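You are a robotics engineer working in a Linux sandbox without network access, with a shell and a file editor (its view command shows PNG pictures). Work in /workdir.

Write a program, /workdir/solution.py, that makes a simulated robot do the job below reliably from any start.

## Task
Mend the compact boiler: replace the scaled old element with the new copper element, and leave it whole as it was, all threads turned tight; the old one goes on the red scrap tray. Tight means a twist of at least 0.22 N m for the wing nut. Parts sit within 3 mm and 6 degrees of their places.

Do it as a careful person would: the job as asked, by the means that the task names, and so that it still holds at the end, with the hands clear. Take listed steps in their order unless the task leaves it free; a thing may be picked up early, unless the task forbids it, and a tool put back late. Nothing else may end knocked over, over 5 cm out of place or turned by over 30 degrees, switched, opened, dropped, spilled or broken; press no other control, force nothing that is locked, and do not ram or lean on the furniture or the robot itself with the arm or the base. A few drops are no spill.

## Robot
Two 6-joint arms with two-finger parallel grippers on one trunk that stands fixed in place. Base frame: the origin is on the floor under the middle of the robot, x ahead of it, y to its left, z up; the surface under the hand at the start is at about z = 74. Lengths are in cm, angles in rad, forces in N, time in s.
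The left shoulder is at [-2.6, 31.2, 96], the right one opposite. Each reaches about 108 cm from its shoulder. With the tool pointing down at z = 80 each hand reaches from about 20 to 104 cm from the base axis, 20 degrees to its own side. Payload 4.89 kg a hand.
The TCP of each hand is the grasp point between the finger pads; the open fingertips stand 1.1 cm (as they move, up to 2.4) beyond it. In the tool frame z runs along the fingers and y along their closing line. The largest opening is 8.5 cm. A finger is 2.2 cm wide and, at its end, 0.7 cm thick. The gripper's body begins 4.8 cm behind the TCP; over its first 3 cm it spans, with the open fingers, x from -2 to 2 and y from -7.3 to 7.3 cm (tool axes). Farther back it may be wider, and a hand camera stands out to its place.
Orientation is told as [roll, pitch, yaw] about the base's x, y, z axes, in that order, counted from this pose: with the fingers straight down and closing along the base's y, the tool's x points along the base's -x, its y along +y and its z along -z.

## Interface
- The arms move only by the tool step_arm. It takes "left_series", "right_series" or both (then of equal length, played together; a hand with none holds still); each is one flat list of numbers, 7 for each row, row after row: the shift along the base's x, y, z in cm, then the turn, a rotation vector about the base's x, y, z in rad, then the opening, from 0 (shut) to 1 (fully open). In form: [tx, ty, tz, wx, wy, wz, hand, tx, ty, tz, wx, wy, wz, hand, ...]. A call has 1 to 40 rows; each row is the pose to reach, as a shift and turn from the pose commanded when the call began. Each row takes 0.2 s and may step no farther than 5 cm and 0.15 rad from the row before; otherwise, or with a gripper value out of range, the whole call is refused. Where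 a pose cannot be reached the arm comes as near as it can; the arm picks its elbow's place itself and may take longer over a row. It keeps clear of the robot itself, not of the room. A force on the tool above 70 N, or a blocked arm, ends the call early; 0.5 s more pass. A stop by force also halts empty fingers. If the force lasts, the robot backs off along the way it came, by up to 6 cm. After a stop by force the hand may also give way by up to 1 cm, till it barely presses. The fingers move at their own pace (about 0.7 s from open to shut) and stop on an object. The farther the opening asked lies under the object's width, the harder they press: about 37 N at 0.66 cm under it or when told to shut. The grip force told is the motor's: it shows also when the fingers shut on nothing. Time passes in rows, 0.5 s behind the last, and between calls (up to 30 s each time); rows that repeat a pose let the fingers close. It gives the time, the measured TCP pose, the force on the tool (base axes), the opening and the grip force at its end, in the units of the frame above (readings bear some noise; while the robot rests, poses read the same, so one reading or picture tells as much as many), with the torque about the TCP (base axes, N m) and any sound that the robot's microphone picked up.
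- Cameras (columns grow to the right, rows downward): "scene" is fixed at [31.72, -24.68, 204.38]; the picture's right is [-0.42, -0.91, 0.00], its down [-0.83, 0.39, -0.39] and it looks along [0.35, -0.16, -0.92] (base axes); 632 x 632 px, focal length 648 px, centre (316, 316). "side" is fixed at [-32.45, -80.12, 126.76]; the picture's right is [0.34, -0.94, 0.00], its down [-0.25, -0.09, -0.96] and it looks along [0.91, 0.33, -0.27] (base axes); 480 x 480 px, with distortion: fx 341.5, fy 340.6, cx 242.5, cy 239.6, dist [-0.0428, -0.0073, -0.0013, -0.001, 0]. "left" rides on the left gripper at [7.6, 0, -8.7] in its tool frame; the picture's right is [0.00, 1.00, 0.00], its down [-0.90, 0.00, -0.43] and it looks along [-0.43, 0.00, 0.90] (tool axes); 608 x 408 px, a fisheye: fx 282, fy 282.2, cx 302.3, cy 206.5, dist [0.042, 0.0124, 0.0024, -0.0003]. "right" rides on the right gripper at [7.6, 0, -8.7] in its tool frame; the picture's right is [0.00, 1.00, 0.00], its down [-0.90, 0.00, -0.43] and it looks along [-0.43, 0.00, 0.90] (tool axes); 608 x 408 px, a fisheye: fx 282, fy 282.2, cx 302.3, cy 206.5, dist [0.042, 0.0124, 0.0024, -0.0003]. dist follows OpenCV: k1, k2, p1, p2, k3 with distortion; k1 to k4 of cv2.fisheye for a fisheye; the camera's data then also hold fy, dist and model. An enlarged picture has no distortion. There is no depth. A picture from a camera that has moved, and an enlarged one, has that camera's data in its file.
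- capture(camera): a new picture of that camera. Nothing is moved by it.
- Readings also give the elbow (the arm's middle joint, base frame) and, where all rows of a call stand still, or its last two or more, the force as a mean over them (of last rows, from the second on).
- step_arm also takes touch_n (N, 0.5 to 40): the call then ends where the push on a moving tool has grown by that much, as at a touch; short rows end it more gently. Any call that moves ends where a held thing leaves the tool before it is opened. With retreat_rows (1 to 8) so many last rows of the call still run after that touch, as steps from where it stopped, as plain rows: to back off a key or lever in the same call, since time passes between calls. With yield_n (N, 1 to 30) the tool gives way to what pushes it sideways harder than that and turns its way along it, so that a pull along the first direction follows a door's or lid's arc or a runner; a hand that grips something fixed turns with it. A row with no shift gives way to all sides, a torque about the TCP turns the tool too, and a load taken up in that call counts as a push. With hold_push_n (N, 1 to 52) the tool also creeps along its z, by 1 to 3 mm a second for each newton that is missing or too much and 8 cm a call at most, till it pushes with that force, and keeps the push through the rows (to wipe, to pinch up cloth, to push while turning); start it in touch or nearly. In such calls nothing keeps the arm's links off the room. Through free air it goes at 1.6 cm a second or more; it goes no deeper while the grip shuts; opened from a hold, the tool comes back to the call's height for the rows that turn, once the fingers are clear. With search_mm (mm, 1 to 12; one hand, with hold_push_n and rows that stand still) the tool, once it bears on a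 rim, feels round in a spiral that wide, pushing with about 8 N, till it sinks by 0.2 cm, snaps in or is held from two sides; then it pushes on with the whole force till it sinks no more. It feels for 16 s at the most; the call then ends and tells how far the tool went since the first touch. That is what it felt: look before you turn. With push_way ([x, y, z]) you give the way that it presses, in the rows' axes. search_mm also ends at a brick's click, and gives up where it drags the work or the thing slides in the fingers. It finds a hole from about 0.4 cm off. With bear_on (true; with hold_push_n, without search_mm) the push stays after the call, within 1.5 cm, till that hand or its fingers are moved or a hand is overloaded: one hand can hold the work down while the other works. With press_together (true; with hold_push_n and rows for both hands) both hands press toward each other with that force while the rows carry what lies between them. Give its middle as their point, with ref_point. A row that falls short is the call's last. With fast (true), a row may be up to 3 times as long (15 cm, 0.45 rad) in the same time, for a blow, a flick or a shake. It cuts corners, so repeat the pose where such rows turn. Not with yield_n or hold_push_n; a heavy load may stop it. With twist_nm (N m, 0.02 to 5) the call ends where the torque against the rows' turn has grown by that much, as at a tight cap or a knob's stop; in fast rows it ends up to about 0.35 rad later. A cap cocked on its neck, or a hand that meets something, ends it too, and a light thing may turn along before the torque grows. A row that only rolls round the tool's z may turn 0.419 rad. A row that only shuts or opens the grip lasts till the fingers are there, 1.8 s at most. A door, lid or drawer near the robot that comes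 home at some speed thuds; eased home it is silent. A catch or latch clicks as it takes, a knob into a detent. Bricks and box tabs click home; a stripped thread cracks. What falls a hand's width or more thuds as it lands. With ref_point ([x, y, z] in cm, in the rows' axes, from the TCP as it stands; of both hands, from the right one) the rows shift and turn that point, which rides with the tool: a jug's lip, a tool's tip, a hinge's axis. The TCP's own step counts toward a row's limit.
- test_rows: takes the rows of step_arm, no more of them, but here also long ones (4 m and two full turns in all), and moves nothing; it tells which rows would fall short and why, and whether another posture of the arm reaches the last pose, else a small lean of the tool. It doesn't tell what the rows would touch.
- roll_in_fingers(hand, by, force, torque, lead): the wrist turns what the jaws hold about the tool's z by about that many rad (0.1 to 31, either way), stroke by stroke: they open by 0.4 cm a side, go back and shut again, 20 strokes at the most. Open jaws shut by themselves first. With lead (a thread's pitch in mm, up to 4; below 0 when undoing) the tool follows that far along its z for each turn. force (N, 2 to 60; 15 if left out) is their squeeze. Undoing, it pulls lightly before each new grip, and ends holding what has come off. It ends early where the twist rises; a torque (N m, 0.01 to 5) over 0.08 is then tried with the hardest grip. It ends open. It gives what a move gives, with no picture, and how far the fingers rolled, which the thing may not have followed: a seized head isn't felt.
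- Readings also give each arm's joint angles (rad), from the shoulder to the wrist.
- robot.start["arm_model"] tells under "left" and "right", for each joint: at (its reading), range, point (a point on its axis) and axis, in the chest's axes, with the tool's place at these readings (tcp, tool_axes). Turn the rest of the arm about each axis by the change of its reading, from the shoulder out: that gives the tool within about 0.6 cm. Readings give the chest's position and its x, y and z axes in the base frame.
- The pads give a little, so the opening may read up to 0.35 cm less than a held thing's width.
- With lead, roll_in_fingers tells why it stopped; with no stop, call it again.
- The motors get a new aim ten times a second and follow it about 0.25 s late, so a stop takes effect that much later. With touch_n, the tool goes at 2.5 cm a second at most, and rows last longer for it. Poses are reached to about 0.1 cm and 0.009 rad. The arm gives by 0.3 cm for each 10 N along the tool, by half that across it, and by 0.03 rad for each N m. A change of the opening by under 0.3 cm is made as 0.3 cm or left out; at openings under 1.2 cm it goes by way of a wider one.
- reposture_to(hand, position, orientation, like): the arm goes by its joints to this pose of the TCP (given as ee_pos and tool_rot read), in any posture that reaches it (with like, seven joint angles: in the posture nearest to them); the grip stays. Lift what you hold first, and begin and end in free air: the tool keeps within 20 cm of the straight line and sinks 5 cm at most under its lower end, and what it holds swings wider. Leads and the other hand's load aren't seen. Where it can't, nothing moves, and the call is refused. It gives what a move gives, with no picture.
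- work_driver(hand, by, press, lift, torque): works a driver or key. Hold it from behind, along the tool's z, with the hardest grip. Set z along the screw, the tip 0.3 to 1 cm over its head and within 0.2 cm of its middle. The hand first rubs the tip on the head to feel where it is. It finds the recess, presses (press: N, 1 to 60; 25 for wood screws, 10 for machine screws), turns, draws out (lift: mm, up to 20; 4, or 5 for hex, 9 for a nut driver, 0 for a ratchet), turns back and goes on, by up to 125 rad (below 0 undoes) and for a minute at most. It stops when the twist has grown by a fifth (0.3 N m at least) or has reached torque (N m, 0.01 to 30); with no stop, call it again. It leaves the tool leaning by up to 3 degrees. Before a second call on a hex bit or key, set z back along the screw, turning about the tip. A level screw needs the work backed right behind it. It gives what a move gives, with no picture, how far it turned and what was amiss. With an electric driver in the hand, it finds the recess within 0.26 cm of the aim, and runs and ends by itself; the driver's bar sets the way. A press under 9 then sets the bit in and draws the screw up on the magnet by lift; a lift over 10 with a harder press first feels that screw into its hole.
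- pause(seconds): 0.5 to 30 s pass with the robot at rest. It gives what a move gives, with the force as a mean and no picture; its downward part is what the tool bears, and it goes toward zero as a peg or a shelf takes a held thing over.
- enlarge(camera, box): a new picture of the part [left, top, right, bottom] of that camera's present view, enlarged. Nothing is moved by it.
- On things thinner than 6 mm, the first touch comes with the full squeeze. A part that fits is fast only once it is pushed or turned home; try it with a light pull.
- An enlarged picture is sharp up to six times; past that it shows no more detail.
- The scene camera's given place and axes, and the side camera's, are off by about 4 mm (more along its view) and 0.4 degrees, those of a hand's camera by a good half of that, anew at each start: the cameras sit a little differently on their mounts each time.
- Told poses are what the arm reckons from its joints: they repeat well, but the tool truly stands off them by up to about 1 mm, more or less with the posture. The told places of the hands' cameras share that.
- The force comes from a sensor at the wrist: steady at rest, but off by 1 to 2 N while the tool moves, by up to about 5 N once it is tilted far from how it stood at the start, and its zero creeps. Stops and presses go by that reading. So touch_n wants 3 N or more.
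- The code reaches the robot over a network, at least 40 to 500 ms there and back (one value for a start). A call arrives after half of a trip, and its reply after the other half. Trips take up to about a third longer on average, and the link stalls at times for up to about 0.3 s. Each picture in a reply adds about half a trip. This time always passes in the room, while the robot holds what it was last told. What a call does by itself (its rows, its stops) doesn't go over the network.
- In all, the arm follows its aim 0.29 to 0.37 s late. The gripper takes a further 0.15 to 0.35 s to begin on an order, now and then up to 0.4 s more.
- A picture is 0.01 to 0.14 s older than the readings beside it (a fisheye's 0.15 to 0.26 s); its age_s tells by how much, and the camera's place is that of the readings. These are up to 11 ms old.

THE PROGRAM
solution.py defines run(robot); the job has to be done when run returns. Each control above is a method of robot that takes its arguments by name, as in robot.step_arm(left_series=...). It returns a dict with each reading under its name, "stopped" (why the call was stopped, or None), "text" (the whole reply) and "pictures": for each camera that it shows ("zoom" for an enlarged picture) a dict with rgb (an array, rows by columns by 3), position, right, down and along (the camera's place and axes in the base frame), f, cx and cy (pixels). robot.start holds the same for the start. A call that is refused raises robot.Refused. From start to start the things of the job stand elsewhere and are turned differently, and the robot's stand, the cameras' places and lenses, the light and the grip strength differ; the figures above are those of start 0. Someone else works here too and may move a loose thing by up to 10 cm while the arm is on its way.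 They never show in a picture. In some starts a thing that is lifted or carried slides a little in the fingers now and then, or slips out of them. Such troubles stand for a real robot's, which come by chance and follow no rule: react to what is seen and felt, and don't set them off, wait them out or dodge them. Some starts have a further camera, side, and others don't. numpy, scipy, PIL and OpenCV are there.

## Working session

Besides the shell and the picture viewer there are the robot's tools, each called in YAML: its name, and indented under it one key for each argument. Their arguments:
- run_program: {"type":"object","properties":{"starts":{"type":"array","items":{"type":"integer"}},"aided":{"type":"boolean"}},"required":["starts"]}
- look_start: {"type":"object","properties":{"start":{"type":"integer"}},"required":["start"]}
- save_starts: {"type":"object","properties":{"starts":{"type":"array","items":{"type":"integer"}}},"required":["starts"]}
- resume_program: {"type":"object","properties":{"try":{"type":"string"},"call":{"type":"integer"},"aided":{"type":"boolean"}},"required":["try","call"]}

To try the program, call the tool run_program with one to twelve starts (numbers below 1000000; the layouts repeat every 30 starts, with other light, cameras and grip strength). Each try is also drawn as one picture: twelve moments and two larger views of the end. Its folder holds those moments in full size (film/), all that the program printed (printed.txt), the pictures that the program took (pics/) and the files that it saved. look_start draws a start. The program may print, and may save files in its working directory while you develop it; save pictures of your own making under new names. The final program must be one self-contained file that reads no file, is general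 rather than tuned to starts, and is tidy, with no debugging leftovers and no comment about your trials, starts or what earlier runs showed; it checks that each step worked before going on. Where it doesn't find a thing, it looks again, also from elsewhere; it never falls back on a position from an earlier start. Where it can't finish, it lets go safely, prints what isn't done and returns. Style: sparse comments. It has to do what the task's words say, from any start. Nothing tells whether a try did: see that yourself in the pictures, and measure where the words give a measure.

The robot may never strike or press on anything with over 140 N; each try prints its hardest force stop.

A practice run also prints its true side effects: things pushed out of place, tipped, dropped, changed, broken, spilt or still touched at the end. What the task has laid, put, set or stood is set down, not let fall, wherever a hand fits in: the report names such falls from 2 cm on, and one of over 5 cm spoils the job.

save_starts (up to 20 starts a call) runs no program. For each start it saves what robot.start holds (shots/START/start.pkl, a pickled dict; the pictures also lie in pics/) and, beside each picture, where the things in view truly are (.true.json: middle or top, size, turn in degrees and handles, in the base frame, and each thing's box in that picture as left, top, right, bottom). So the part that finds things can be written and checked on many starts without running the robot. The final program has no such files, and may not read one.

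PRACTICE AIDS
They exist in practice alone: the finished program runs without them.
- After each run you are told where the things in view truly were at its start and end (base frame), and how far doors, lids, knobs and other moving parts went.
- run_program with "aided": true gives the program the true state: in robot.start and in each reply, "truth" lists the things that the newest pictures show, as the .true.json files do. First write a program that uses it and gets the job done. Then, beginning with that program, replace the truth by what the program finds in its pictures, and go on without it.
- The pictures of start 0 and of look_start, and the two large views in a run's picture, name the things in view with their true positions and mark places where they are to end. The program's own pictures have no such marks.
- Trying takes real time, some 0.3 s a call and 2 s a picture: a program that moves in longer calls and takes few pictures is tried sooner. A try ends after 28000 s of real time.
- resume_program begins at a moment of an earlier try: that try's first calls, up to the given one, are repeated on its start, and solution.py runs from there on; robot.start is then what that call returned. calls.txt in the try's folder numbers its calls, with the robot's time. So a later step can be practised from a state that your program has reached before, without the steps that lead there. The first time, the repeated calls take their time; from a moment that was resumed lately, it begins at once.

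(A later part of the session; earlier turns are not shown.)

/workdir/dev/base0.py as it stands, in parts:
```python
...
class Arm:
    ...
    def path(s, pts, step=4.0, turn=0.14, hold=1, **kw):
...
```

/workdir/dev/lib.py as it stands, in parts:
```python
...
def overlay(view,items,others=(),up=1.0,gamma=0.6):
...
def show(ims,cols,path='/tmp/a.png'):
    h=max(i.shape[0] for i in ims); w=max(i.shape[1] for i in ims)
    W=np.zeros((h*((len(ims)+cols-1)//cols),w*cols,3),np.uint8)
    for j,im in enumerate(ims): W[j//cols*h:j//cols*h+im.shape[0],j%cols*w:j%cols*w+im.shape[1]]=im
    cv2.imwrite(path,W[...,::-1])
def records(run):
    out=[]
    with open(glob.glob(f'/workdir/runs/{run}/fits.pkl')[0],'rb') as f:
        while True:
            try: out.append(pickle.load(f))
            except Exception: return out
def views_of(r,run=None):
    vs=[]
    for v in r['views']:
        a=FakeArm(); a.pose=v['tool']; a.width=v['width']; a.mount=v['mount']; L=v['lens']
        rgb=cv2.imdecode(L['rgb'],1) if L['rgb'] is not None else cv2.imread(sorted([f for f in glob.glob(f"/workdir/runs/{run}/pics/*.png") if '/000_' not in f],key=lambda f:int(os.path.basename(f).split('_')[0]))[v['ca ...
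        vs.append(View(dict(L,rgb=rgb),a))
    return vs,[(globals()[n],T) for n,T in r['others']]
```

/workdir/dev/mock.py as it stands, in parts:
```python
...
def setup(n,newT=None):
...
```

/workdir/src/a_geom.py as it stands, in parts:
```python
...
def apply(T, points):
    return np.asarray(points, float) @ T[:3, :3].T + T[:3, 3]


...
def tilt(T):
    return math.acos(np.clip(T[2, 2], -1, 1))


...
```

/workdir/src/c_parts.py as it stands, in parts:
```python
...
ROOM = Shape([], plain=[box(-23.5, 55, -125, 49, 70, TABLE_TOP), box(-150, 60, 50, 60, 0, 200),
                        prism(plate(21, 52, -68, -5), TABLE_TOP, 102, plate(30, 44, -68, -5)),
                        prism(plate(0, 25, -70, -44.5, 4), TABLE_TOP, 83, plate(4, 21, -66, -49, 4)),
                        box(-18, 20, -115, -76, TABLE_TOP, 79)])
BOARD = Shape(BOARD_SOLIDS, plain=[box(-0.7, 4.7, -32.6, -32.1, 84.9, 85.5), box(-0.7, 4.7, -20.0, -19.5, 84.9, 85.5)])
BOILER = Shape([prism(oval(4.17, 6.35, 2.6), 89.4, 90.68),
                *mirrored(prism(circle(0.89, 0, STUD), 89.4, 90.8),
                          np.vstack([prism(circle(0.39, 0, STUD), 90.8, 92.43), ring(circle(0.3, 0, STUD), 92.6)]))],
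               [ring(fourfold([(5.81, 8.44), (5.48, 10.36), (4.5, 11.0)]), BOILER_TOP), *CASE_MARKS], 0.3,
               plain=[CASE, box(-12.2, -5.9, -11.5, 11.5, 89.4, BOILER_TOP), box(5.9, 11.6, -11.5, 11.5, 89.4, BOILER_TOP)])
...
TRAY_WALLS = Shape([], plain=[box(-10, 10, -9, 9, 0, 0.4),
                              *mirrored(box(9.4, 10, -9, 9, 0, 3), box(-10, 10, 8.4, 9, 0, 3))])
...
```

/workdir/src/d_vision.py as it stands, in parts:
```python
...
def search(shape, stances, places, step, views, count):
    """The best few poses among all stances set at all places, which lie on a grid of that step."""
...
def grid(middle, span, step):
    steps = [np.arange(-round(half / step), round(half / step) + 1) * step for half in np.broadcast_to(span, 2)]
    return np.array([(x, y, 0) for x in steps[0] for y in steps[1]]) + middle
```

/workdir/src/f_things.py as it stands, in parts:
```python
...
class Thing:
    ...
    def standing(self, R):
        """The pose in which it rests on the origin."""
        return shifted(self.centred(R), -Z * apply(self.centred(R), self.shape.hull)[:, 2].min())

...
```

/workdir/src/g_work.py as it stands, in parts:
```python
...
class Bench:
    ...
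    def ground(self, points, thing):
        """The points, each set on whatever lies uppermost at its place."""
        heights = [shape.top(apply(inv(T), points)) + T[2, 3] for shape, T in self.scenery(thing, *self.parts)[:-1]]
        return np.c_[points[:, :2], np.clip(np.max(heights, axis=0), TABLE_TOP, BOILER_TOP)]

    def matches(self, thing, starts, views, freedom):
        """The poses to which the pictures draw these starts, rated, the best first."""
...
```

```bash
cd /workdir; grep -v " n=" runs/017_start7/log.txt | grep -vE "check boiler|>> lower" | sed -E 's/moved \[[^]]*\]//; s/ \| .* ERR/ ERR/; s/array//; s/ +/ /g' | cut -c1-170 | head -150
```

```text
[ 1 490.1] >> locate new element
[ 7 502.5] calibrate boiler: seen 0.69 at [ 0.02 -0. 0. ] yaw -0.0 ERR [-1.14 -0.11 0.3 ] yaw 0.2 tilt 0.0/0 [ 0.17 0.1 -0.08 0.08 -0.2 -0.06]
[ 9 509.8] scan new element cpu 7 0.54 [ 16.31 -35.12 77.53] t1.51 ERR [-0.04 -0.09 0.23] yaw 1.2 tilt 86.5/86
[ 13 529.3] measure new element cpu 4 0.46 [ 16.35 -35.11 77.47] t1.49 ERR [ 0. -0.07 0.17] yaw 1.3 tilt 85.6/86
[ 13 529.3] >> pick new element (0.76, 1.2)
[ 15 539.2] check new element: seen 0.54 at [ 18.57 -37.42 77.64] yaw -45.0 ERR [ 0.1 -0.14 0.1 ] yaw 1.2 tilt 85.6/86 
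[ 20 547.7] >> put ('board', ([-15.04, -46. , 77.53]), 1.38)
[ 22 555.2] check_grip new element: seen 0.65 at [-14.89 -45.99 80.09] yaw -179.1 ERR [-0.09 0.06 0.17] yaw 1.1 tilt 80.3/79 
[ 24 559.1] << lower True height 0.14 ERR [-0.13 0.02 0.17] yaw 0.4 tilt 78.9/78
[ 26 563.2] >> locate new element
[ 28 566.8] scan new element cpu 7 0.48 [-11.9 -46.01 76.87] t1.39 ERR [-0.06 0.02 -0.03] yaw -0.0 tilt 79.7/78
[ 32 584.0] measure new element cpu 5 0.46 [-11.93 -46.03 77.05] t1.36 ERR [-0.08 -0. 0.15] yaw -0.3 tilt 78.1/78
[ 39 611.7] calibrate boiler: seen 0.67 at [0. 0.05 0. ] yaw -0.0 ERR [-1.16 -0.06 0.3 ] yaw 0.2 tilt 0.0/0 [-0.12 0.21 -0.11 0.51 0.27 -0.09]
[ 39 611.7] >> pick new element (2.16, 0.15)
[ 42 626.5] check new element: seen 0.62 at [-14.99 -46.07 77.52] yaw 179.8 ERR [-0.11 -0.06 -0.01] yaw -0.0 tilt 78.1/78 
[ 47 635.0] >> put ('boiler', ([ 0. , 0. , 90.2]), 0.0)
[ 49 643.7] check_grip new element: seen 0.48 at [ -0.06 0.1 101.7 ] yaw -0.4 ERR [-0.03 0.08 0.1 ] yaw -0.2 tilt 0.6/0 
[ 53 650.1] check_grip new element: seen 0.50 at [-0.06 -0.05 92.45] yaw -1.3 ERR [0.01 0.06 0.15] yaw -1.1 tilt 0.4/0 
[ 58 672.4] << lower False height 0.41 ERR [0.01 0.07 0.41] yaw -1.2 tilt 0.4/0
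[ 59 676.6] PRINT Trying again: the new element does not go into its place.
[ 59 676.6] >> locate left wing nut
[ 61 680.1] scan left wing nut cpu 2 0.67 [-8.69 2.03 91.48] t0.03 ERR [0. 0.06 0.28] yaw -0.8 tilt 1.9/0
[ 65 699.6] measure left wing nut cpu 2 0.65 [-8.7 2.01 91.15] t0.02 ERR [-0.01 0.03 -0.05] yaw -0.7 tilt 1.2/0
[ 65 699.6] >> locate right wing nut
[ 67 706.8] scan right wing nut cpu 2 0.27 [-9.18 5.57 91.24] t0.19 ERR [-0.4 0.13 0.04] yaw 0.8 tilt 11.1/0
[ 69 726.6] scan right wing nut cpu 2 0.51 [ -5.11 -10.98 91.16] t1.36 ERR [ 4.74 -12.58 -0.04] yaw -15.6 tilt 77.7/0
[ 73 749.4] measure right wing nut cpu 1 0.29 [ -6.25 -11.67 91.67] t1.52 ERR [ 3.67 -13.37 0.47] yaw 89.5 tilt 87.0/0
[ 75 756.5] scan right wing nut cpu 2 0.61 [-8.89 5.42 91.59] t0.02 ERR [-0.1 0.02 0.39] yaw -0.6 tilt 1.2/0
[ 79 784.2] measure right wing nut cpu 2 0.68 [-8.86 5.43 91.14] t0.02 ERR [-0.07 0.02 -0.06] yaw -0.8 tilt 1.0/0
[ 79 784.2] >> locate clamp frame
[ 81 791.5] scan clamp frame cpu 6 0.40 [-8.8 -6.9 91.33] t0.14 ERR [-0. 1.55 0.43] yaw -0.5 tilt 8.3/0
[ 85 810.0] measure clamp frame cpu 3 0.21 [-8.89 -8.34 89.72] t0.26 ERR [ 0.05 0.11 -1.18] yaw 0.0 tilt 14.9/0
[ 87 821.2] scan clamp frame cpu 7 0.41 [-13.54 -16.49 84.46] t1.54 ERR [-3.85 -8.43 -6.44] yaw -39.7 tilt 88.5/0
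[ 91 840.2] measure clamp frame cpu 4 0.14 [-10.77 -14.02 88.72] t1.53 ERR [-1.31 -5.72 -2.18] yaw 59.7 tilt 87.8/0
[ 93 848.3] scan clamp frame cpu 6 0.62 [-8.8 -8.43 91.15] t0.17 ERR [0.14 0.03 0.25] yaw 0.1 tilt 9.6/0
[ 97 867.6] measure clamp frame cpu 3 0.53 [-8.83 -8.42 90.69] t0.04 ERR [ 0.11 0.04 -0.21] yaw -0.5 tilt 2.2/0
[ 97 867.6] >> put ('boiler', ([ 0. , 0. , 90.2]), 0.0)
[ 99 875.5] check_grip new element: seen 0.38 at [ 0.13 0.03 101.17] yaw 1.1 ERR [-0.18 -0.01 0.07] yaw -0.7 tilt 2.9/6 
[ 102 878.7] check_grip new element: seen 0.51 at [ 0.01 0.04 101.75] yaw -0.6 ERR [0.01 0.06 0.15] yaw -0.4 tilt 3.0/3 
[ 105 880.8] check_grip new element: seen 0.50 at [ -0.01 0.15 101.66] yaw 0.6 ERR [0.03 0.08 0.17] yaw -0.2 tilt 0.4/1 
[ 109 887.2] check_grip new element: seen 0.55 at [-0.01 0.18 92.38] yaw -0.2 ERR [0.04 0.09 0.09] yaw 0.0 tilt 0.4/0 
[ 113 892.1] << lower True height 0.14 ERR [-0.01 0.11 0.05] yaw -0.6 tilt 0.3/0
[ 116 896.1] check new element: seen 0.47 at [ 0.03 -0.01 90.2 ] yaw -0.3 ERR [0.08 0.02 0. ] yaw -0.1 tilt 0.0/0 
[ 117 896.1] >> pick new element (2.16, 0.0)
[ 119 901.0] check new element: seen 0.71 at [ 0.09 0.02 90.2 ] yaw -0.2 ERR [0.13 0.05 0. ] yaw 0.0 tilt 0.0/0 
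[ 125 912.5] >> put ('board', ([-10.5, -23.5, 84.4]), 0.0)
[ 125 912.5] INJECT new element 12 19
[ 127 918.2] PRINT Trying again: the new element slipped out of the fingers.
[ 129 922.3] >> locate new element
[ 131 925.7] scan new element cpu 7 0.52 [ -4.82 -24.61 79.31] t1.35 ERR [-0.03 0.07 0.11] yaw 28.5 tilt 77.3/77
[ 135 945.0] measure new element cpu 4 0.56 [ -4.74 -24.63 79.31] t1.35 ERR [0.04 0.06 0.11] yaw 26.5 tilt 77.5/77
[ 135 945.0] >> pick new element (0.76, 1.2)
[ 137 955.8] check new element: seen 0.59 at [ -1.68 -24.48 79.98] yaw 37.2 ERR [0.08 0.12 0.11] yaw 26.4 tilt 77.5/77 
[ 142 964.4] >> put ('board', ([-10.5, -23.5, 84.4]), 0.0)
[ 144 969.8] check_grip new element: seen 0.50 at [-10.38 -23.49 86.82] yaw 28.8 ERR [-0.08 0.09 0.13] yaw -1.0 tilt 0.2/0 
[ 146 973.8] << lower True height 0.07 ERR [-0.06 0.14 0.07] yaw -0.8 tilt 0.3/0
[ 148 977.8] >> locate new element
[ 150 983.3] scan new element cpu 7 0.56 [-10.21 -23.83 81.06] t0.01 ERR [ 0.12 -0.13 -0.14] yaw -0.3 tilt 0.6/1
[ 154 1001.6] measure new element cpu 4 0.51 [-10.29 -23.62 81.32] t0.02 ERR [0.03 0.07 0.12] yaw 0.1 tilt 1.3/1
[ 154 1001.6] >> pick new element (2.16, 0.0)
[ 156 1012.1] check new element: seen 0.64 at [-10.22 -23.68 84.39] yaw 30.4 ERR [0.11 0.01 0.1 ] yaw -0.4 tilt 0.0/1 
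[ 161 1020.8] >> put ('boiler', ([ 0. , 0. , 90.2]), 0.0)
[ 161 1020.8] INJECT new element 3 19
[ 163 1024.5] PRINT Trying again: the new element slipped out of the fingers.
[ 165 1028.5] >> locate new element
[ 167 1033.2] scan new element cpu 6 0.51 [ -9.98 -23.98 81.13] t0.02 ERR [ 0.17 -0.17 -0.07] yaw -0.0 tilt 1.0/1
[ 171 1052.0] measure new element cpu 4 0.65 [-10.14 -23.78 81.34] t0.03 ERR [-0. 0.02 0.14] yaw 0.1 tilt 1.5/1
[ 171 1052.0] >> pick new element (2.16, 0.0)
[ 173 1062.0] check new element: seen 0.65 at [-10.05 -23.83 84.39] yaw 28.4 ERR [ 0.09 -0.02 0.1 ] yaw -0.5 tilt 0.0/1 
[ 178 1070.6] >> put ('boiler', ([ 0. , 0. , 90.2]), 0.0)
[ 180 1075.3] check_grip new element: seen 0.71 at [ 0.07 0.18 101.1 ] yaw -0.1 ERR [0.14 0.03 0.1 ] yaw 0.1 tilt 1.1/1 
[ 183 1077.3] check_grip new element: seen 0.72 at [ 0.16 0.13 101.67] yaw 0.5 ERR [0.09 0.07 0.07] yaw -0.3 tilt 0.1/0 
[ 187 1083.7] check_grip new element: seen 0.75 at [ 0.16 0.15 92.36] yaw 0.5 ERR [0.08 0.09 0.06] yaw -0.4 tilt 0.1/0 
[ 191 1088.8] << lower True height 0.05 ERR [0.08 0.09 0.05] yaw -0.8 tilt 0.1/0
[ 194 1092.9] check new element: seen 0.73 at [ 0.04 0.05 90.2 ] yaw 0.1 ERR [0.08 0.07 0. ] yaw -0.7 tilt 0.0/0 
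[ 195 1092.9] >> pick new element (2.16, 0.0)
[ 197 1096.1] check new element: seen 0.63 at [ 0.06 0.03 90.2 ] yaw 0.1 ERR [0.1 0.06 0. ] yaw -0.7 tilt 0.0/0 
[ 203 1107.5] >> put ('board', ([-10.5, -23.5, 84.4]), 0.0)
[ 203 1107.5] INJECT new element 5 19
[ 205 1112.0] PRINT Trying again: the new element slipped out of the fingers.
[ 207 1116.2] >> locate new element
[ 209 1119.3] scan new element cpu 7 0.51 [ -2.54 -25.26 77.94] t1.34 ERR [-0. -0.16 -0.16] yaw 4.8 tilt 76.9/78
[ 213 1137.1] measure new element cpu 5 0.55 [ -2.51 -25.1 78.17] t1.36 ERR [ 0.01 -0.01 0.07] yaw -0.1 tilt 77.9/78
[ 214 1151.3] >> pick new element (0.76, 1.2)
[ 216 1160.2] check new element: seen 0.45 at [ -0.26 -27.16 78.75] yaw -43.8 ERR [0.07 0.03 0. ] yaw 0.4 tilt 77.9/78 
[ 221 1168.6] >> put ('board', ([-10.5, -23.5, 84.4]), 0.0)
[ 223 1174.6] check_grip new element: seen 0.48 at [-10.47 -23.45 86.9 ] yaw 0.6 ERR [-0.17 -0.02 0.1 ] yaw 1.8 tilt 2.0/1 
[ 225 1178.6] << lower True height 0.11 ERR [-0.15 -0.04 0.11] yaw 2.2 tilt 0.2/1
[ 227 1184.1] >> locate new element
[ 229 1189.0] scan new element cpu 7 0.54 [-10.23 -23.45 81.48] t0.03 ERR [-0.03 -0.06 0.28] yaw 0.0 tilt 1.7/1
[ 233 1207.4] measure new element cpu 4 0.59 [-10.19 -23.39 81.44] t0.02 ERR [0.01 0. 0.24] yaw 0.5 tilt 1.3/1
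[ 234 1220.6] >> pick new element (2.16, 0.0)
[ 236 1229.0] check new element: seen 0.55 at [-10.1 -23.2 84.39] yaw -1.2 ERR [0.08 0.2 0.1 ] yaw 1.0 tilt 0.0/1 
[ 241 1237.8] >> put ('boiler', ([ 0. , 0. , 90.2]), 0.0)
[ 241 1237.8] INJECT new element 8 19
[ 243 1242.9] PRINT Trying again: the new element slipped out of the fingers.
[ 245 1247.1] >> locate new element
[ 247 1250.2] scan new element cpu 7 0.33 [ -8.96 -24.08 81.6 ] t1.65 ERR [-1.41 2.92 1.8 ] yaw -39.2 tilt 94.6/74
[ 251 1271.6] measure new element cpu 4 0.34 [ -7.96 -26.71 80.05] t1.38 ERR [-0.18 0.4 0.25] yaw -32.1 tilt 78.9/74
[ 251 1271.6] >> pick new element (3.46, 0.6)
[ 253 1284.1] check new element: seen 0.33 at [ -7.5 -29.75 80.84] yaw 27.4 ERR [-0.1 0.37 0.44] yaw -32.4 tilt 78.9/74 
[ 257 1290.4] PRINT Trying again: the fingers missed the new element.
[ 259 1294.4] >> locate new element
[ 261 1298.7] scan new element cpu 8 0.60 [ -5.88 -26.93 79.51] t1.25 ERR [ 0.12 -0.13 -0.19] yaw -0.0 tilt 71.4/72
[ 265 1317.4] measure new element cpu 4 0.49 [ -5.95 -26.82 79.76] t1.25 ERR [ 0.04 -0.03 0.06] yaw -0.3 tilt 71.5/72
[ 266 1330.8] >> pick new element (2.16, 0.0)
[ 268 1340.0] check new element: seen 0.67 at [ -5.55 -29.84 80.84] yaw 9.0 ERR [-0.03 -0.15 0.16] yaw 0.2 tilt 71.5/72 
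[ 273 1348.5] >> put ('board', ([-10.5, -23.5, 84.4]), 0.0)
[ 275 1354.9] check_grip new element: seen 0.30 at [ -9.68 -23.26 86.75] yaw 97.3 ERR [-0.2 -0.01 -0.02] yaw -7.5 tilt 26.7/28 
[ 277 1360.3] << lower True height -0.32 ERR [-2.2 -0.84 -0.22] yaw -15.3 tilt 0.3/28
[ 280 1364.4] check new element: seen 0.14 at [-10.64 -23.68 84.4 ] yaw 99.1 ERR [-1.51 -0.62 1.6 ] yaw -4.7 tilt 0.0/71 
[ 280 1364.4] >> locate new element
[ 282 1367.7] scan new element cpu 7 0.46 [ -9.08 -23.21 79.49] t1.23 ERR [-0.01 -0.02 -0.21] yaw -0.6 tilt 70.2/71
[ 286 1386.8] measure new element cpu 4 0.50 [ -9.11 -23.22 79.81] t1.25 ERR [-0.04 -0.03 0.11] yaw -0.5 tilt 71.4/71
[ 286 1386.8] PRINT Trying again: the new element has not stayed where it was put.
[ 288 1402.4] >> pick new element (2.16, 0.15)
[ 290 1411.4] check new element: seen 0.48 at [-12.07 -23.81 80.84] yaw 103.1 ERR [-0.14 0.02 0.16] yaw -0.7 tilt 71.4/71 
[ 295 1419.9] >> put ('boiler', ([ 0. , 0. , 90.2]), 0.0)
[ 297 1426.6] check_grip new element: seen 0.74 at [ -0.09 0.05 101.47] yaw -179.5 ERR [-0.13 0.09 0.07] yaw -0.3 tilt 0.7/1 
[ 301 1432.8] check_grip new element: seen 0.66 at [ 0.14 0.13 92.39] yaw 180.0 ERR [-0.14 0.07 0.1 ] yaw 0.1 tilt 0.2/0 
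[ 305 1437.9] << lower True height 0.06 ERR [-0.16 0.13 0.07] yaw -0.4 tilt 0.3/0
[ 308 1442.2] check new element: seen 0.76 at [-0.08 0.09 90.2 ] yaw -179.4 ERR [-0.15 0.1 0. ] yaw -0.2 tilt 0.0/0 
[ 309 1442.2] >> pick clamp frame (5.6, 0.0)
[ 311 1451.2] check clamp frame: seen 0.14 at [-8.79 -8.28 90.2 ] yaw -0.7 ERR [ 3.43 14.88 14.99] yaw -14.5 tilt 0.0/0 
[ 311 1451.2] PRINT Trying again: the clamp frame is not where it was.
[ 312 1454.3] >> locate clamp frame
[ 314 1458.2] scan clamp frame cpu 6 0.43 [ 0.35 -15.2 81.07] t1.99 ERR [13.17 8.81 5.17] yaw -58.2 tilt 114.1/0
[ 318 1476.1] measure clamp frame cpu 3 0.14 [ 2.05 -16.88 81.79] t1.56 ERR [15.01 7.29 5.89] yaw 64.2 tilt 89.6/0
[ 320 1489.2] scan clamp frame cpu 5 0.36 [ 0.79 -15.81 81.97] t2.10 ERR [13.65 8.25 6.07] yaw 6.1 tilt 120.5/0
[ 324 1505.6] measure clamp frame cpu 3 0.11 [ 2.49 -14.37 86.14] t1.81 ERR [15.22 9.83 10.24] yaw 53.9 tilt 103.7/0
[ 326 1514.7] scan clamp frame cpu 6 0.39 [-13.21 -4.46 88.94] t1.56 ERR [-1.31 18.28 13.04] yaw -86.7 tilt 89.6/0
[ 330 1534.8] measure clamp frame cpu 4 0.13 [-10.51 -1.98 95.24] t2.30 ERR [ 1.16 21. 19.34] yaw 69.1 tilt 132.0/0
[ 332 1544.6] scan clamp frame cpu 6 0.32 [-22.64 -12.98 77.95] t1.57 ERR [-9.93 8.94 2.05] yaw -31.2 tilt 90.0/0
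[ 336 1563.2] measure clamp frame cpu 4 0.09 [-22.76 -14.37 74.62] t1.23 ERR [-9.93 7.55 -1.28] yaw -13.8 tilt 70.3/0
[ 338 1573.9] scan clamp frame cpu 5 0.39 [21.6 3.16 77.31] t2.26 ERR [32.67 29.01 1.41] yaw -25.4 tilt 129.7/0
[ 342 1590.0] measure clamp frame cpu 4 0.04 [22.71 2.61 75.18] t2.17 ERR [33.83 28.57 -0.72] yaw -31.6 tilt 124.1/0
[ 344 1600.0] scan clamp frame cpu 6 0.38 [-10.5 20.26 82.32] t1.12 ERR [-0.84 43.14 6.42] yaw 82.9 tilt 64.0/0
[ 348 1617.2] measure clamp frame cpu 3 0.15 [-10.98 23.54 78.04] t1.73 ERR [-1.62 46.37 2.14] yaw -14.0 tilt 99.3/0
[ 350 1626.8] scan clamp frame cpu 7 0.39 [-23.55 -41.18 83.04] t1.52 ERR [ -8.29 -19.22 7.14] yaw 55.7 tilt 87.0/0
[ 354 1644.6] measure clamp frame cpu 5 0.05 [-23.05 -41.82 75.51] t1.23 ERR [ -7.74 -19.81 -0.39] yaw 11.5 tilt 70.7/0
[ 356 1657.1] scan clamp frame cpu 6 0.41 [19.45 1.69 78.37] t2.19 ERR [30.67 27.36 2.47] yaw -46.2 tilt 125.4/0
[ 360 1674.5] measure clamp frame cpu 4 0.33 [14.2 -0.87 84.74] t1.61 ERR [25.66 24.34 8.84] yaw -14.0 tilt 92.0/0
[ 360 1674.5] PRINT Trying again: no hand can move the clamp frame.
[ 361 1683.9] >> locate clamp frame
[ 363 1690.3] scan clamp frame cpu 6 0.57 [ 22.94 -13.33 77.66] t0.89 ERR [35.49 12.71 1.76] yaw -38.8 tilt 50.8/0
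[ 367 1708.3] measure clamp frame cpu 4 0.07 [ 22.31 -11.42 80.44] t1.88 ERR [34.7 14.56 4.54] yaw -29.4 tilt 107.9/0
[ 369 1720.6] scan clamp frame cpu 5 0.41 [13.9 0.25 85.03] t1.61 ERR [25.26 25.43 9.13] yaw -17.9 tilt 92.1/0
[ 373 1735.7] measure clamp frame cpu 4 0.21 [13.96 -1.44 77.42] t1.79 ERR [25.47 23.75 1.52] yaw -23.1 tilt 102.5/0
[ 375 1750.7] scan clamp frame cpu 6 0.50 [14.34 7.63 80.79] t1.90 ERR [25.03 32.81 4.89] yaw 22.9 tilt 108.9/0
[ 379 1769.7] measure clamp frame cpu 4 0.27 [12.95 6.31 82.46] t1.67 ERR [23.77 31.37 6.56] yaw -14.5 tilt 95.7/0
```

```bash
cd /workdir && grep -E "^\[ +(5[4-9]|27[0-7]) .* n=" runs/017_start7/log.txt | cut -c1-330; cat > /tmp/v1.py <<'E'
import sys; sys.path.insert(0,'dev')
from lib import *
ims=[]
run=sys.argv[1]; calls=list(map(int,sys.argv[2:]))
for r in records(run):
    if r['call'] in calls:
        if run.startswith('017'):
            for v in r['views']: pass
        vs,oth=views_of(r,run)
        for v in vs: ims.append(overlay(v,[(globals()[r['shape']],r['T'])],oth,up=600/v.rgb.shape[1],gamma=0.7))
show(ims,3)
E
cp /tmp/v1.py dev/see.py; python dev/see.py 017_start7 261 275 314 320 326 332 360
```

```text
[  55  652.1]    l n=2 {'touch_n': 5} p=[-0.79 -0.03 95.12] r=[ 0.01 -0.6   0.11] f=[ 0.8 -2.2 -3.5] tz=0.24 w=2.04 g=42.8 
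[  56  653.4]    l n=2 {'touch_n': 5} p=[-0.74 -0.01 94.5 ] r=[ 0.01 -0.59  0.11] f=[ 1.5 -1.6 -3.3] tz=0.2 w=2.04 g=42.8 
[  57  655.0]    l n=7 {'touch_n': 3.5} p=[-0.81 -0.09 94.12] r=[ 0.01 -0.6   0.11] f=[ 0.8 -2.  -2.1] tz=0.2 w=2.04 g=42.5 stopped in row 5 (left hand): the force on the tool changed by as much as was asked
[  58  672.4]    l n=3 {'hold_push_n': 8, 'search_mm': 3, 'push_way': [0, 0, -1]} p=[-0.78  0.16 94.02] r=[ 0.01 -0.59  0.06] f=[-10.4  -7.    4.5] tz=0.51 w=2.04 g=43.0 the left tool went since the first touch: [0.0, 0.21, -0.04]
[  59  676.6]    l n=17  p=[ -0.49   0.45 104.73] r=[ 0.02 -0.6   0.05] f=[ 0.9 -1.9 -3.6] tz=0.18 w=2.04 g=42.5 
[ 270 1343.2]    r n=4 {'touch_n': 6} p=[ -5.08 -33.45  82.33] r=[ 0.49  1.04 -0.8 ] f=[-0.9  1.9  4. ] tz=-0.03 w=3.6 g=0.0 
[ 271 1344.4]    r n=2 {'touch_n': 6} p=[ -5.1  -32.72  82.01] r=[ 0.48  1.03 -0.8 ] f=[-0.9  2.3  4.1] tz=-0.04 w=3.6 g=0.1 
[ 272 1345.9]    r n=1  p=[ -5.1  -32.73  82.02] r=[ 0.49  1.03 -0.8 ] f=[-0.8  1.9  3.6] tz=-0.06 w=2.16 g=43.1 
[ 273 1348.5]    r n=9  p=[ -5.08 -32.66  84.99] r=[ 0.48  1.03 -0.81] f=[-1.2  2.3  0.8] tz=-0.07 w=2.16 g=43.0 
[ 274 1354.9]    r n=27  p=[-10.65 -23.58  90.02] r=[ 0.01 -0.15  0.35] f=[-0.3 -0.2 -1.4] tz=0.03 w=2.04 g=43.1 
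[ 276 1357.9]    r n=4 {'touch_n': 5} p=[-10.64 -23.56  88.49] r=[-0.   -0.15  0.36] f=[-0.1  0.  -1.6] tz=0.02 w=2.04 g=42.6 
[ 277 1360.3]    r n=8 {'touch_n': 3.5} p=[-10.69 -23.54  87.19] r=[-0.   -0.15  0.34] f=[ 0.2 -0.3 -0.9] tz=0.02 w=2.04 g=42.0 stopped in row 8 (right hand): the force on the tool changed by as much as was asked
```

View /tmp/a.png

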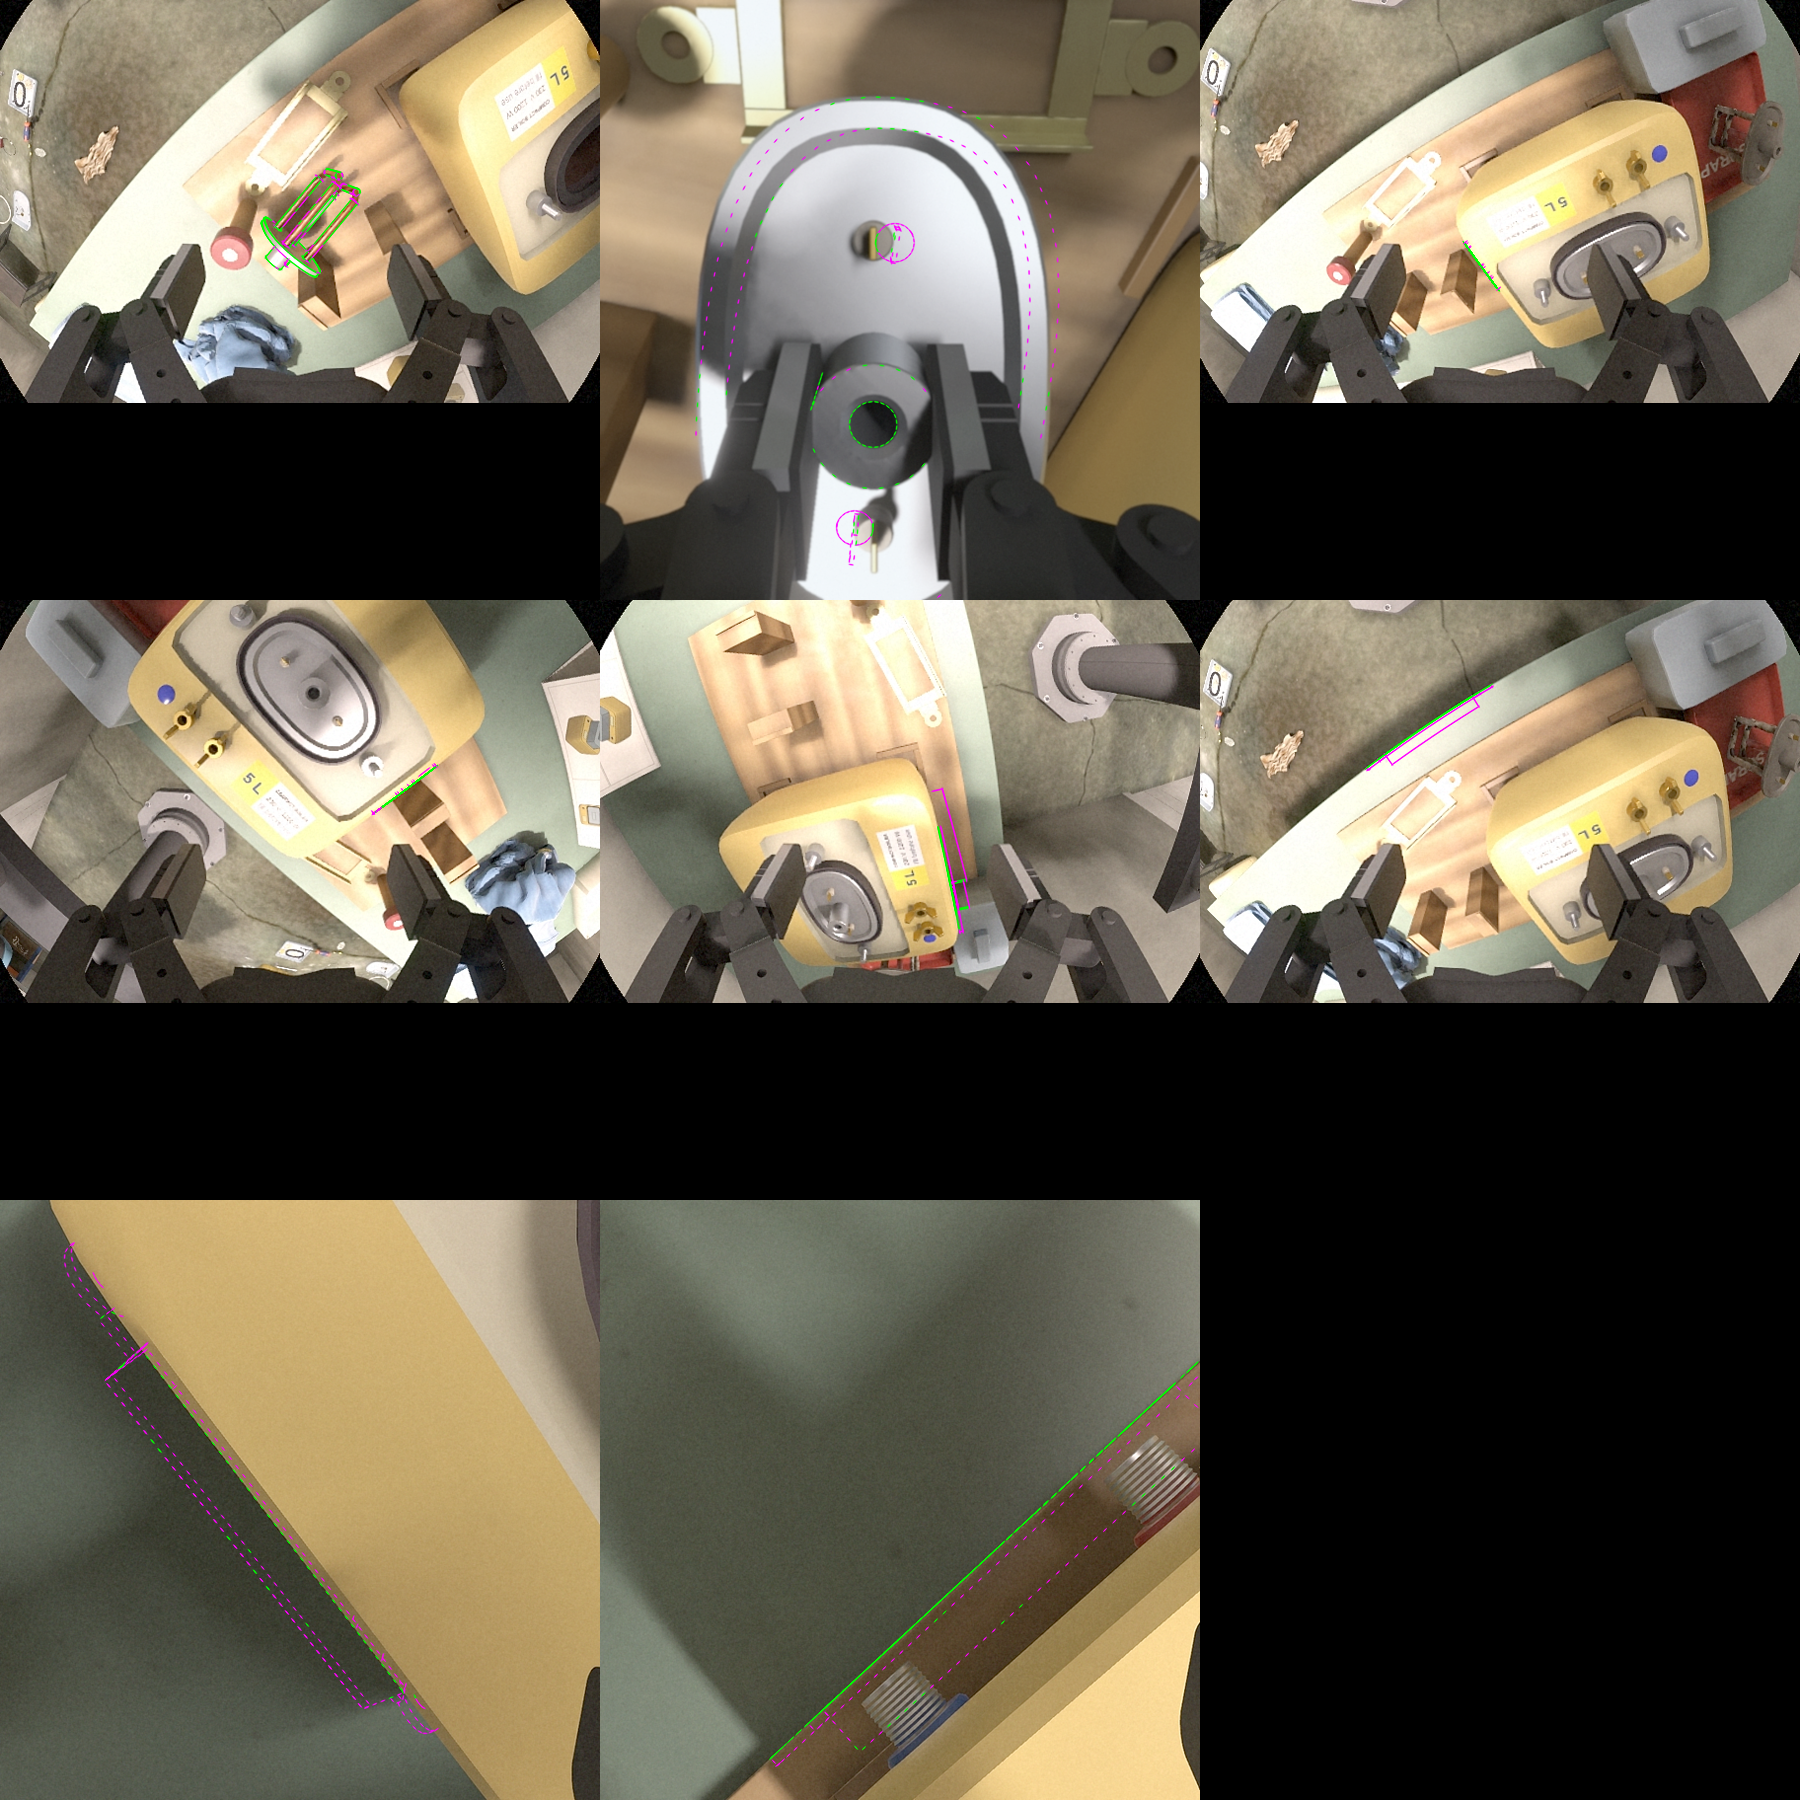

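```bash
cd /workdir && cat > dev/t_scan.py <<'E'
"""re-runs the scan search on recorded views; dumps candidates with labels"""
import sys,time; sys.path.insert(0,'dev')
import lib; from lib import *
S,F=lib.search,lib.fit
import mock
j,B=mock.setup(0); lib.search,lib.fit=S,F
NAMES={'cover':'service cover','thermostat':'stem thermostat','left wing nut':'wing nut','right wing nut':'wing nut','clamp frame':'clamp frame','old element':'scaled old element','new element':'new copper element','scrap tray':'scrap tray'}
out=[]
for run in sys.argv[2:]:
    for r in records(run):
        if r['kind']!='scan' or (run[:3]=='017' and r['call']>380) or (run=='016_start7' and r['call']>172) or (run=='016_start13' and r['call']>420) or (run[:3]=='014' and r['call']>260): continue
        thing=[p for p in (*j.parts,j.tray) if p.name==r['name']][0]; shape=thing.shape; step=shape.radius/11
        vs,oth=views_of(r,run); v=vs[0]; j.scenery=lambda *a:[o for o in oth if len(a)<7 or o[0] in(BOARD,BOILER,TRAY_WALLS,ROOM)]
        mid=apply(v.frame,Z*33); starts=[]
        for att,size,c in (thing.usual,max(step/2.5,.2),9),(thing.attitudes,step,21):
            starts+=search(shape,[thing.standing(R_) for R_ in att],j.ground(grid(mid,10+shape.radius,size),thing),step,vs,c)
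        tr=[t for t in r['truth'] if t['name']==NAMES[r['name']] and 'centre' in t]
        c=[]
        for T,s in Bench.matches(j,thing,starts,vs,0.5):
            d=min([(np.linalg.norm(apply(T,shape.middle)-t['centre']),abs(math.degrees(tilt(T))-t.get('tilt',0))) for t in tr],default=(99,0))
            c.append((T,s,'true' if d[0]<1 and d[1]<12 else 'near' if d[0]<0.5*shape.radius else 'false'))
        out.append((run,r,c))
pickle.dump(out,open(sys.argv[1],'wb'))
E
(python dev/t_scan.py /tmp/c1.pkl 017_start7 &) ; time python dev/t_scan.py /tmp/c2.pkl 014_start0 015_start31 015_start34 016_start7 016_start13 016_start32; sleep 100; ls -la /tmp/c?.pkl
```

```text
Traceback (most recent call last):
  File "/workdir/dev/t_scan.py", line 19, in <module>
    for T,s in Bench.matches(j,thing,starts,vs,0.5):
               ~~~~~~~~~~~~~^^^^^^^^^^^^^^^^^^^^^^^
  File "/workdir/src/g_work.py", line 190, in matches
    unlikely = 0 if place_under(T, thing.sockets()) else max(-0.4 - contact, contact - 1.2, 0) * freedom
                    ~~~~~~~~~~~^^^^^^^^^^^^^^^^^^^^
  File "/workdir/src/f_things.py", line 164, in place_under
    near = [place for place in places if np.linalg.norm((site(place) - T)[:2, 3]) < 1.5]
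                                                         ~~~~^^^^^^^
  File "/workdir/src/f_things.py", line 160, in site
    return place.base.T @ place.pose
           ~~~~~~~~~~~~~^~~~~~~~~~~~
ValueError: matmul: Input operand 0 does not have enough dimensions (has 0, gufunc core with signature (n?,k),(k,m?)->(n?,m?) requires 1)
Traceback (most recent call last):
  File "/workdir/dev/t_scan.py", line 19, in <module>
    for T,s in Bench.matches(j,thing,starts,vs,0.5):
               ~~~~~~~~~~~~~^^^^^^^^^^^^^^^^^^^^^^^
  File "/workdir/src/g_work.py", line 190, in matches
    unlikely = 0 if place_under(T, thing.sockets()) else max(-0.4 - contact, contact - 1.2, 0) * freedom
                    ~~~~~~~~~~~^^^^^^^^^^^^^^^^^^^^
  File "/workdir/src/f_things.py", line 164, in place_under
    near = [place for place in places if np.linalg.norm((site(place) - T)[:2, 3]) < 1.5]
                                                         ~~~~^^^^^^^
  File "/workdir/src/f_things.py", line 160, in site
    return place.base.T @ place.pose
           ~~~~~~~~~~~~~^~~~~~~~~~~~
ValueError: matmul: Input operand 0 does not have enough dimensions (has 0, gufunc core with signature (n?,k),(k,m?)->(n?,m?) requires 1)

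real	0m14.388s
user	0m12.977s
sys	0m0.219s
ls: cannot access '/tmp/c?.pkl': No such file or directory
```

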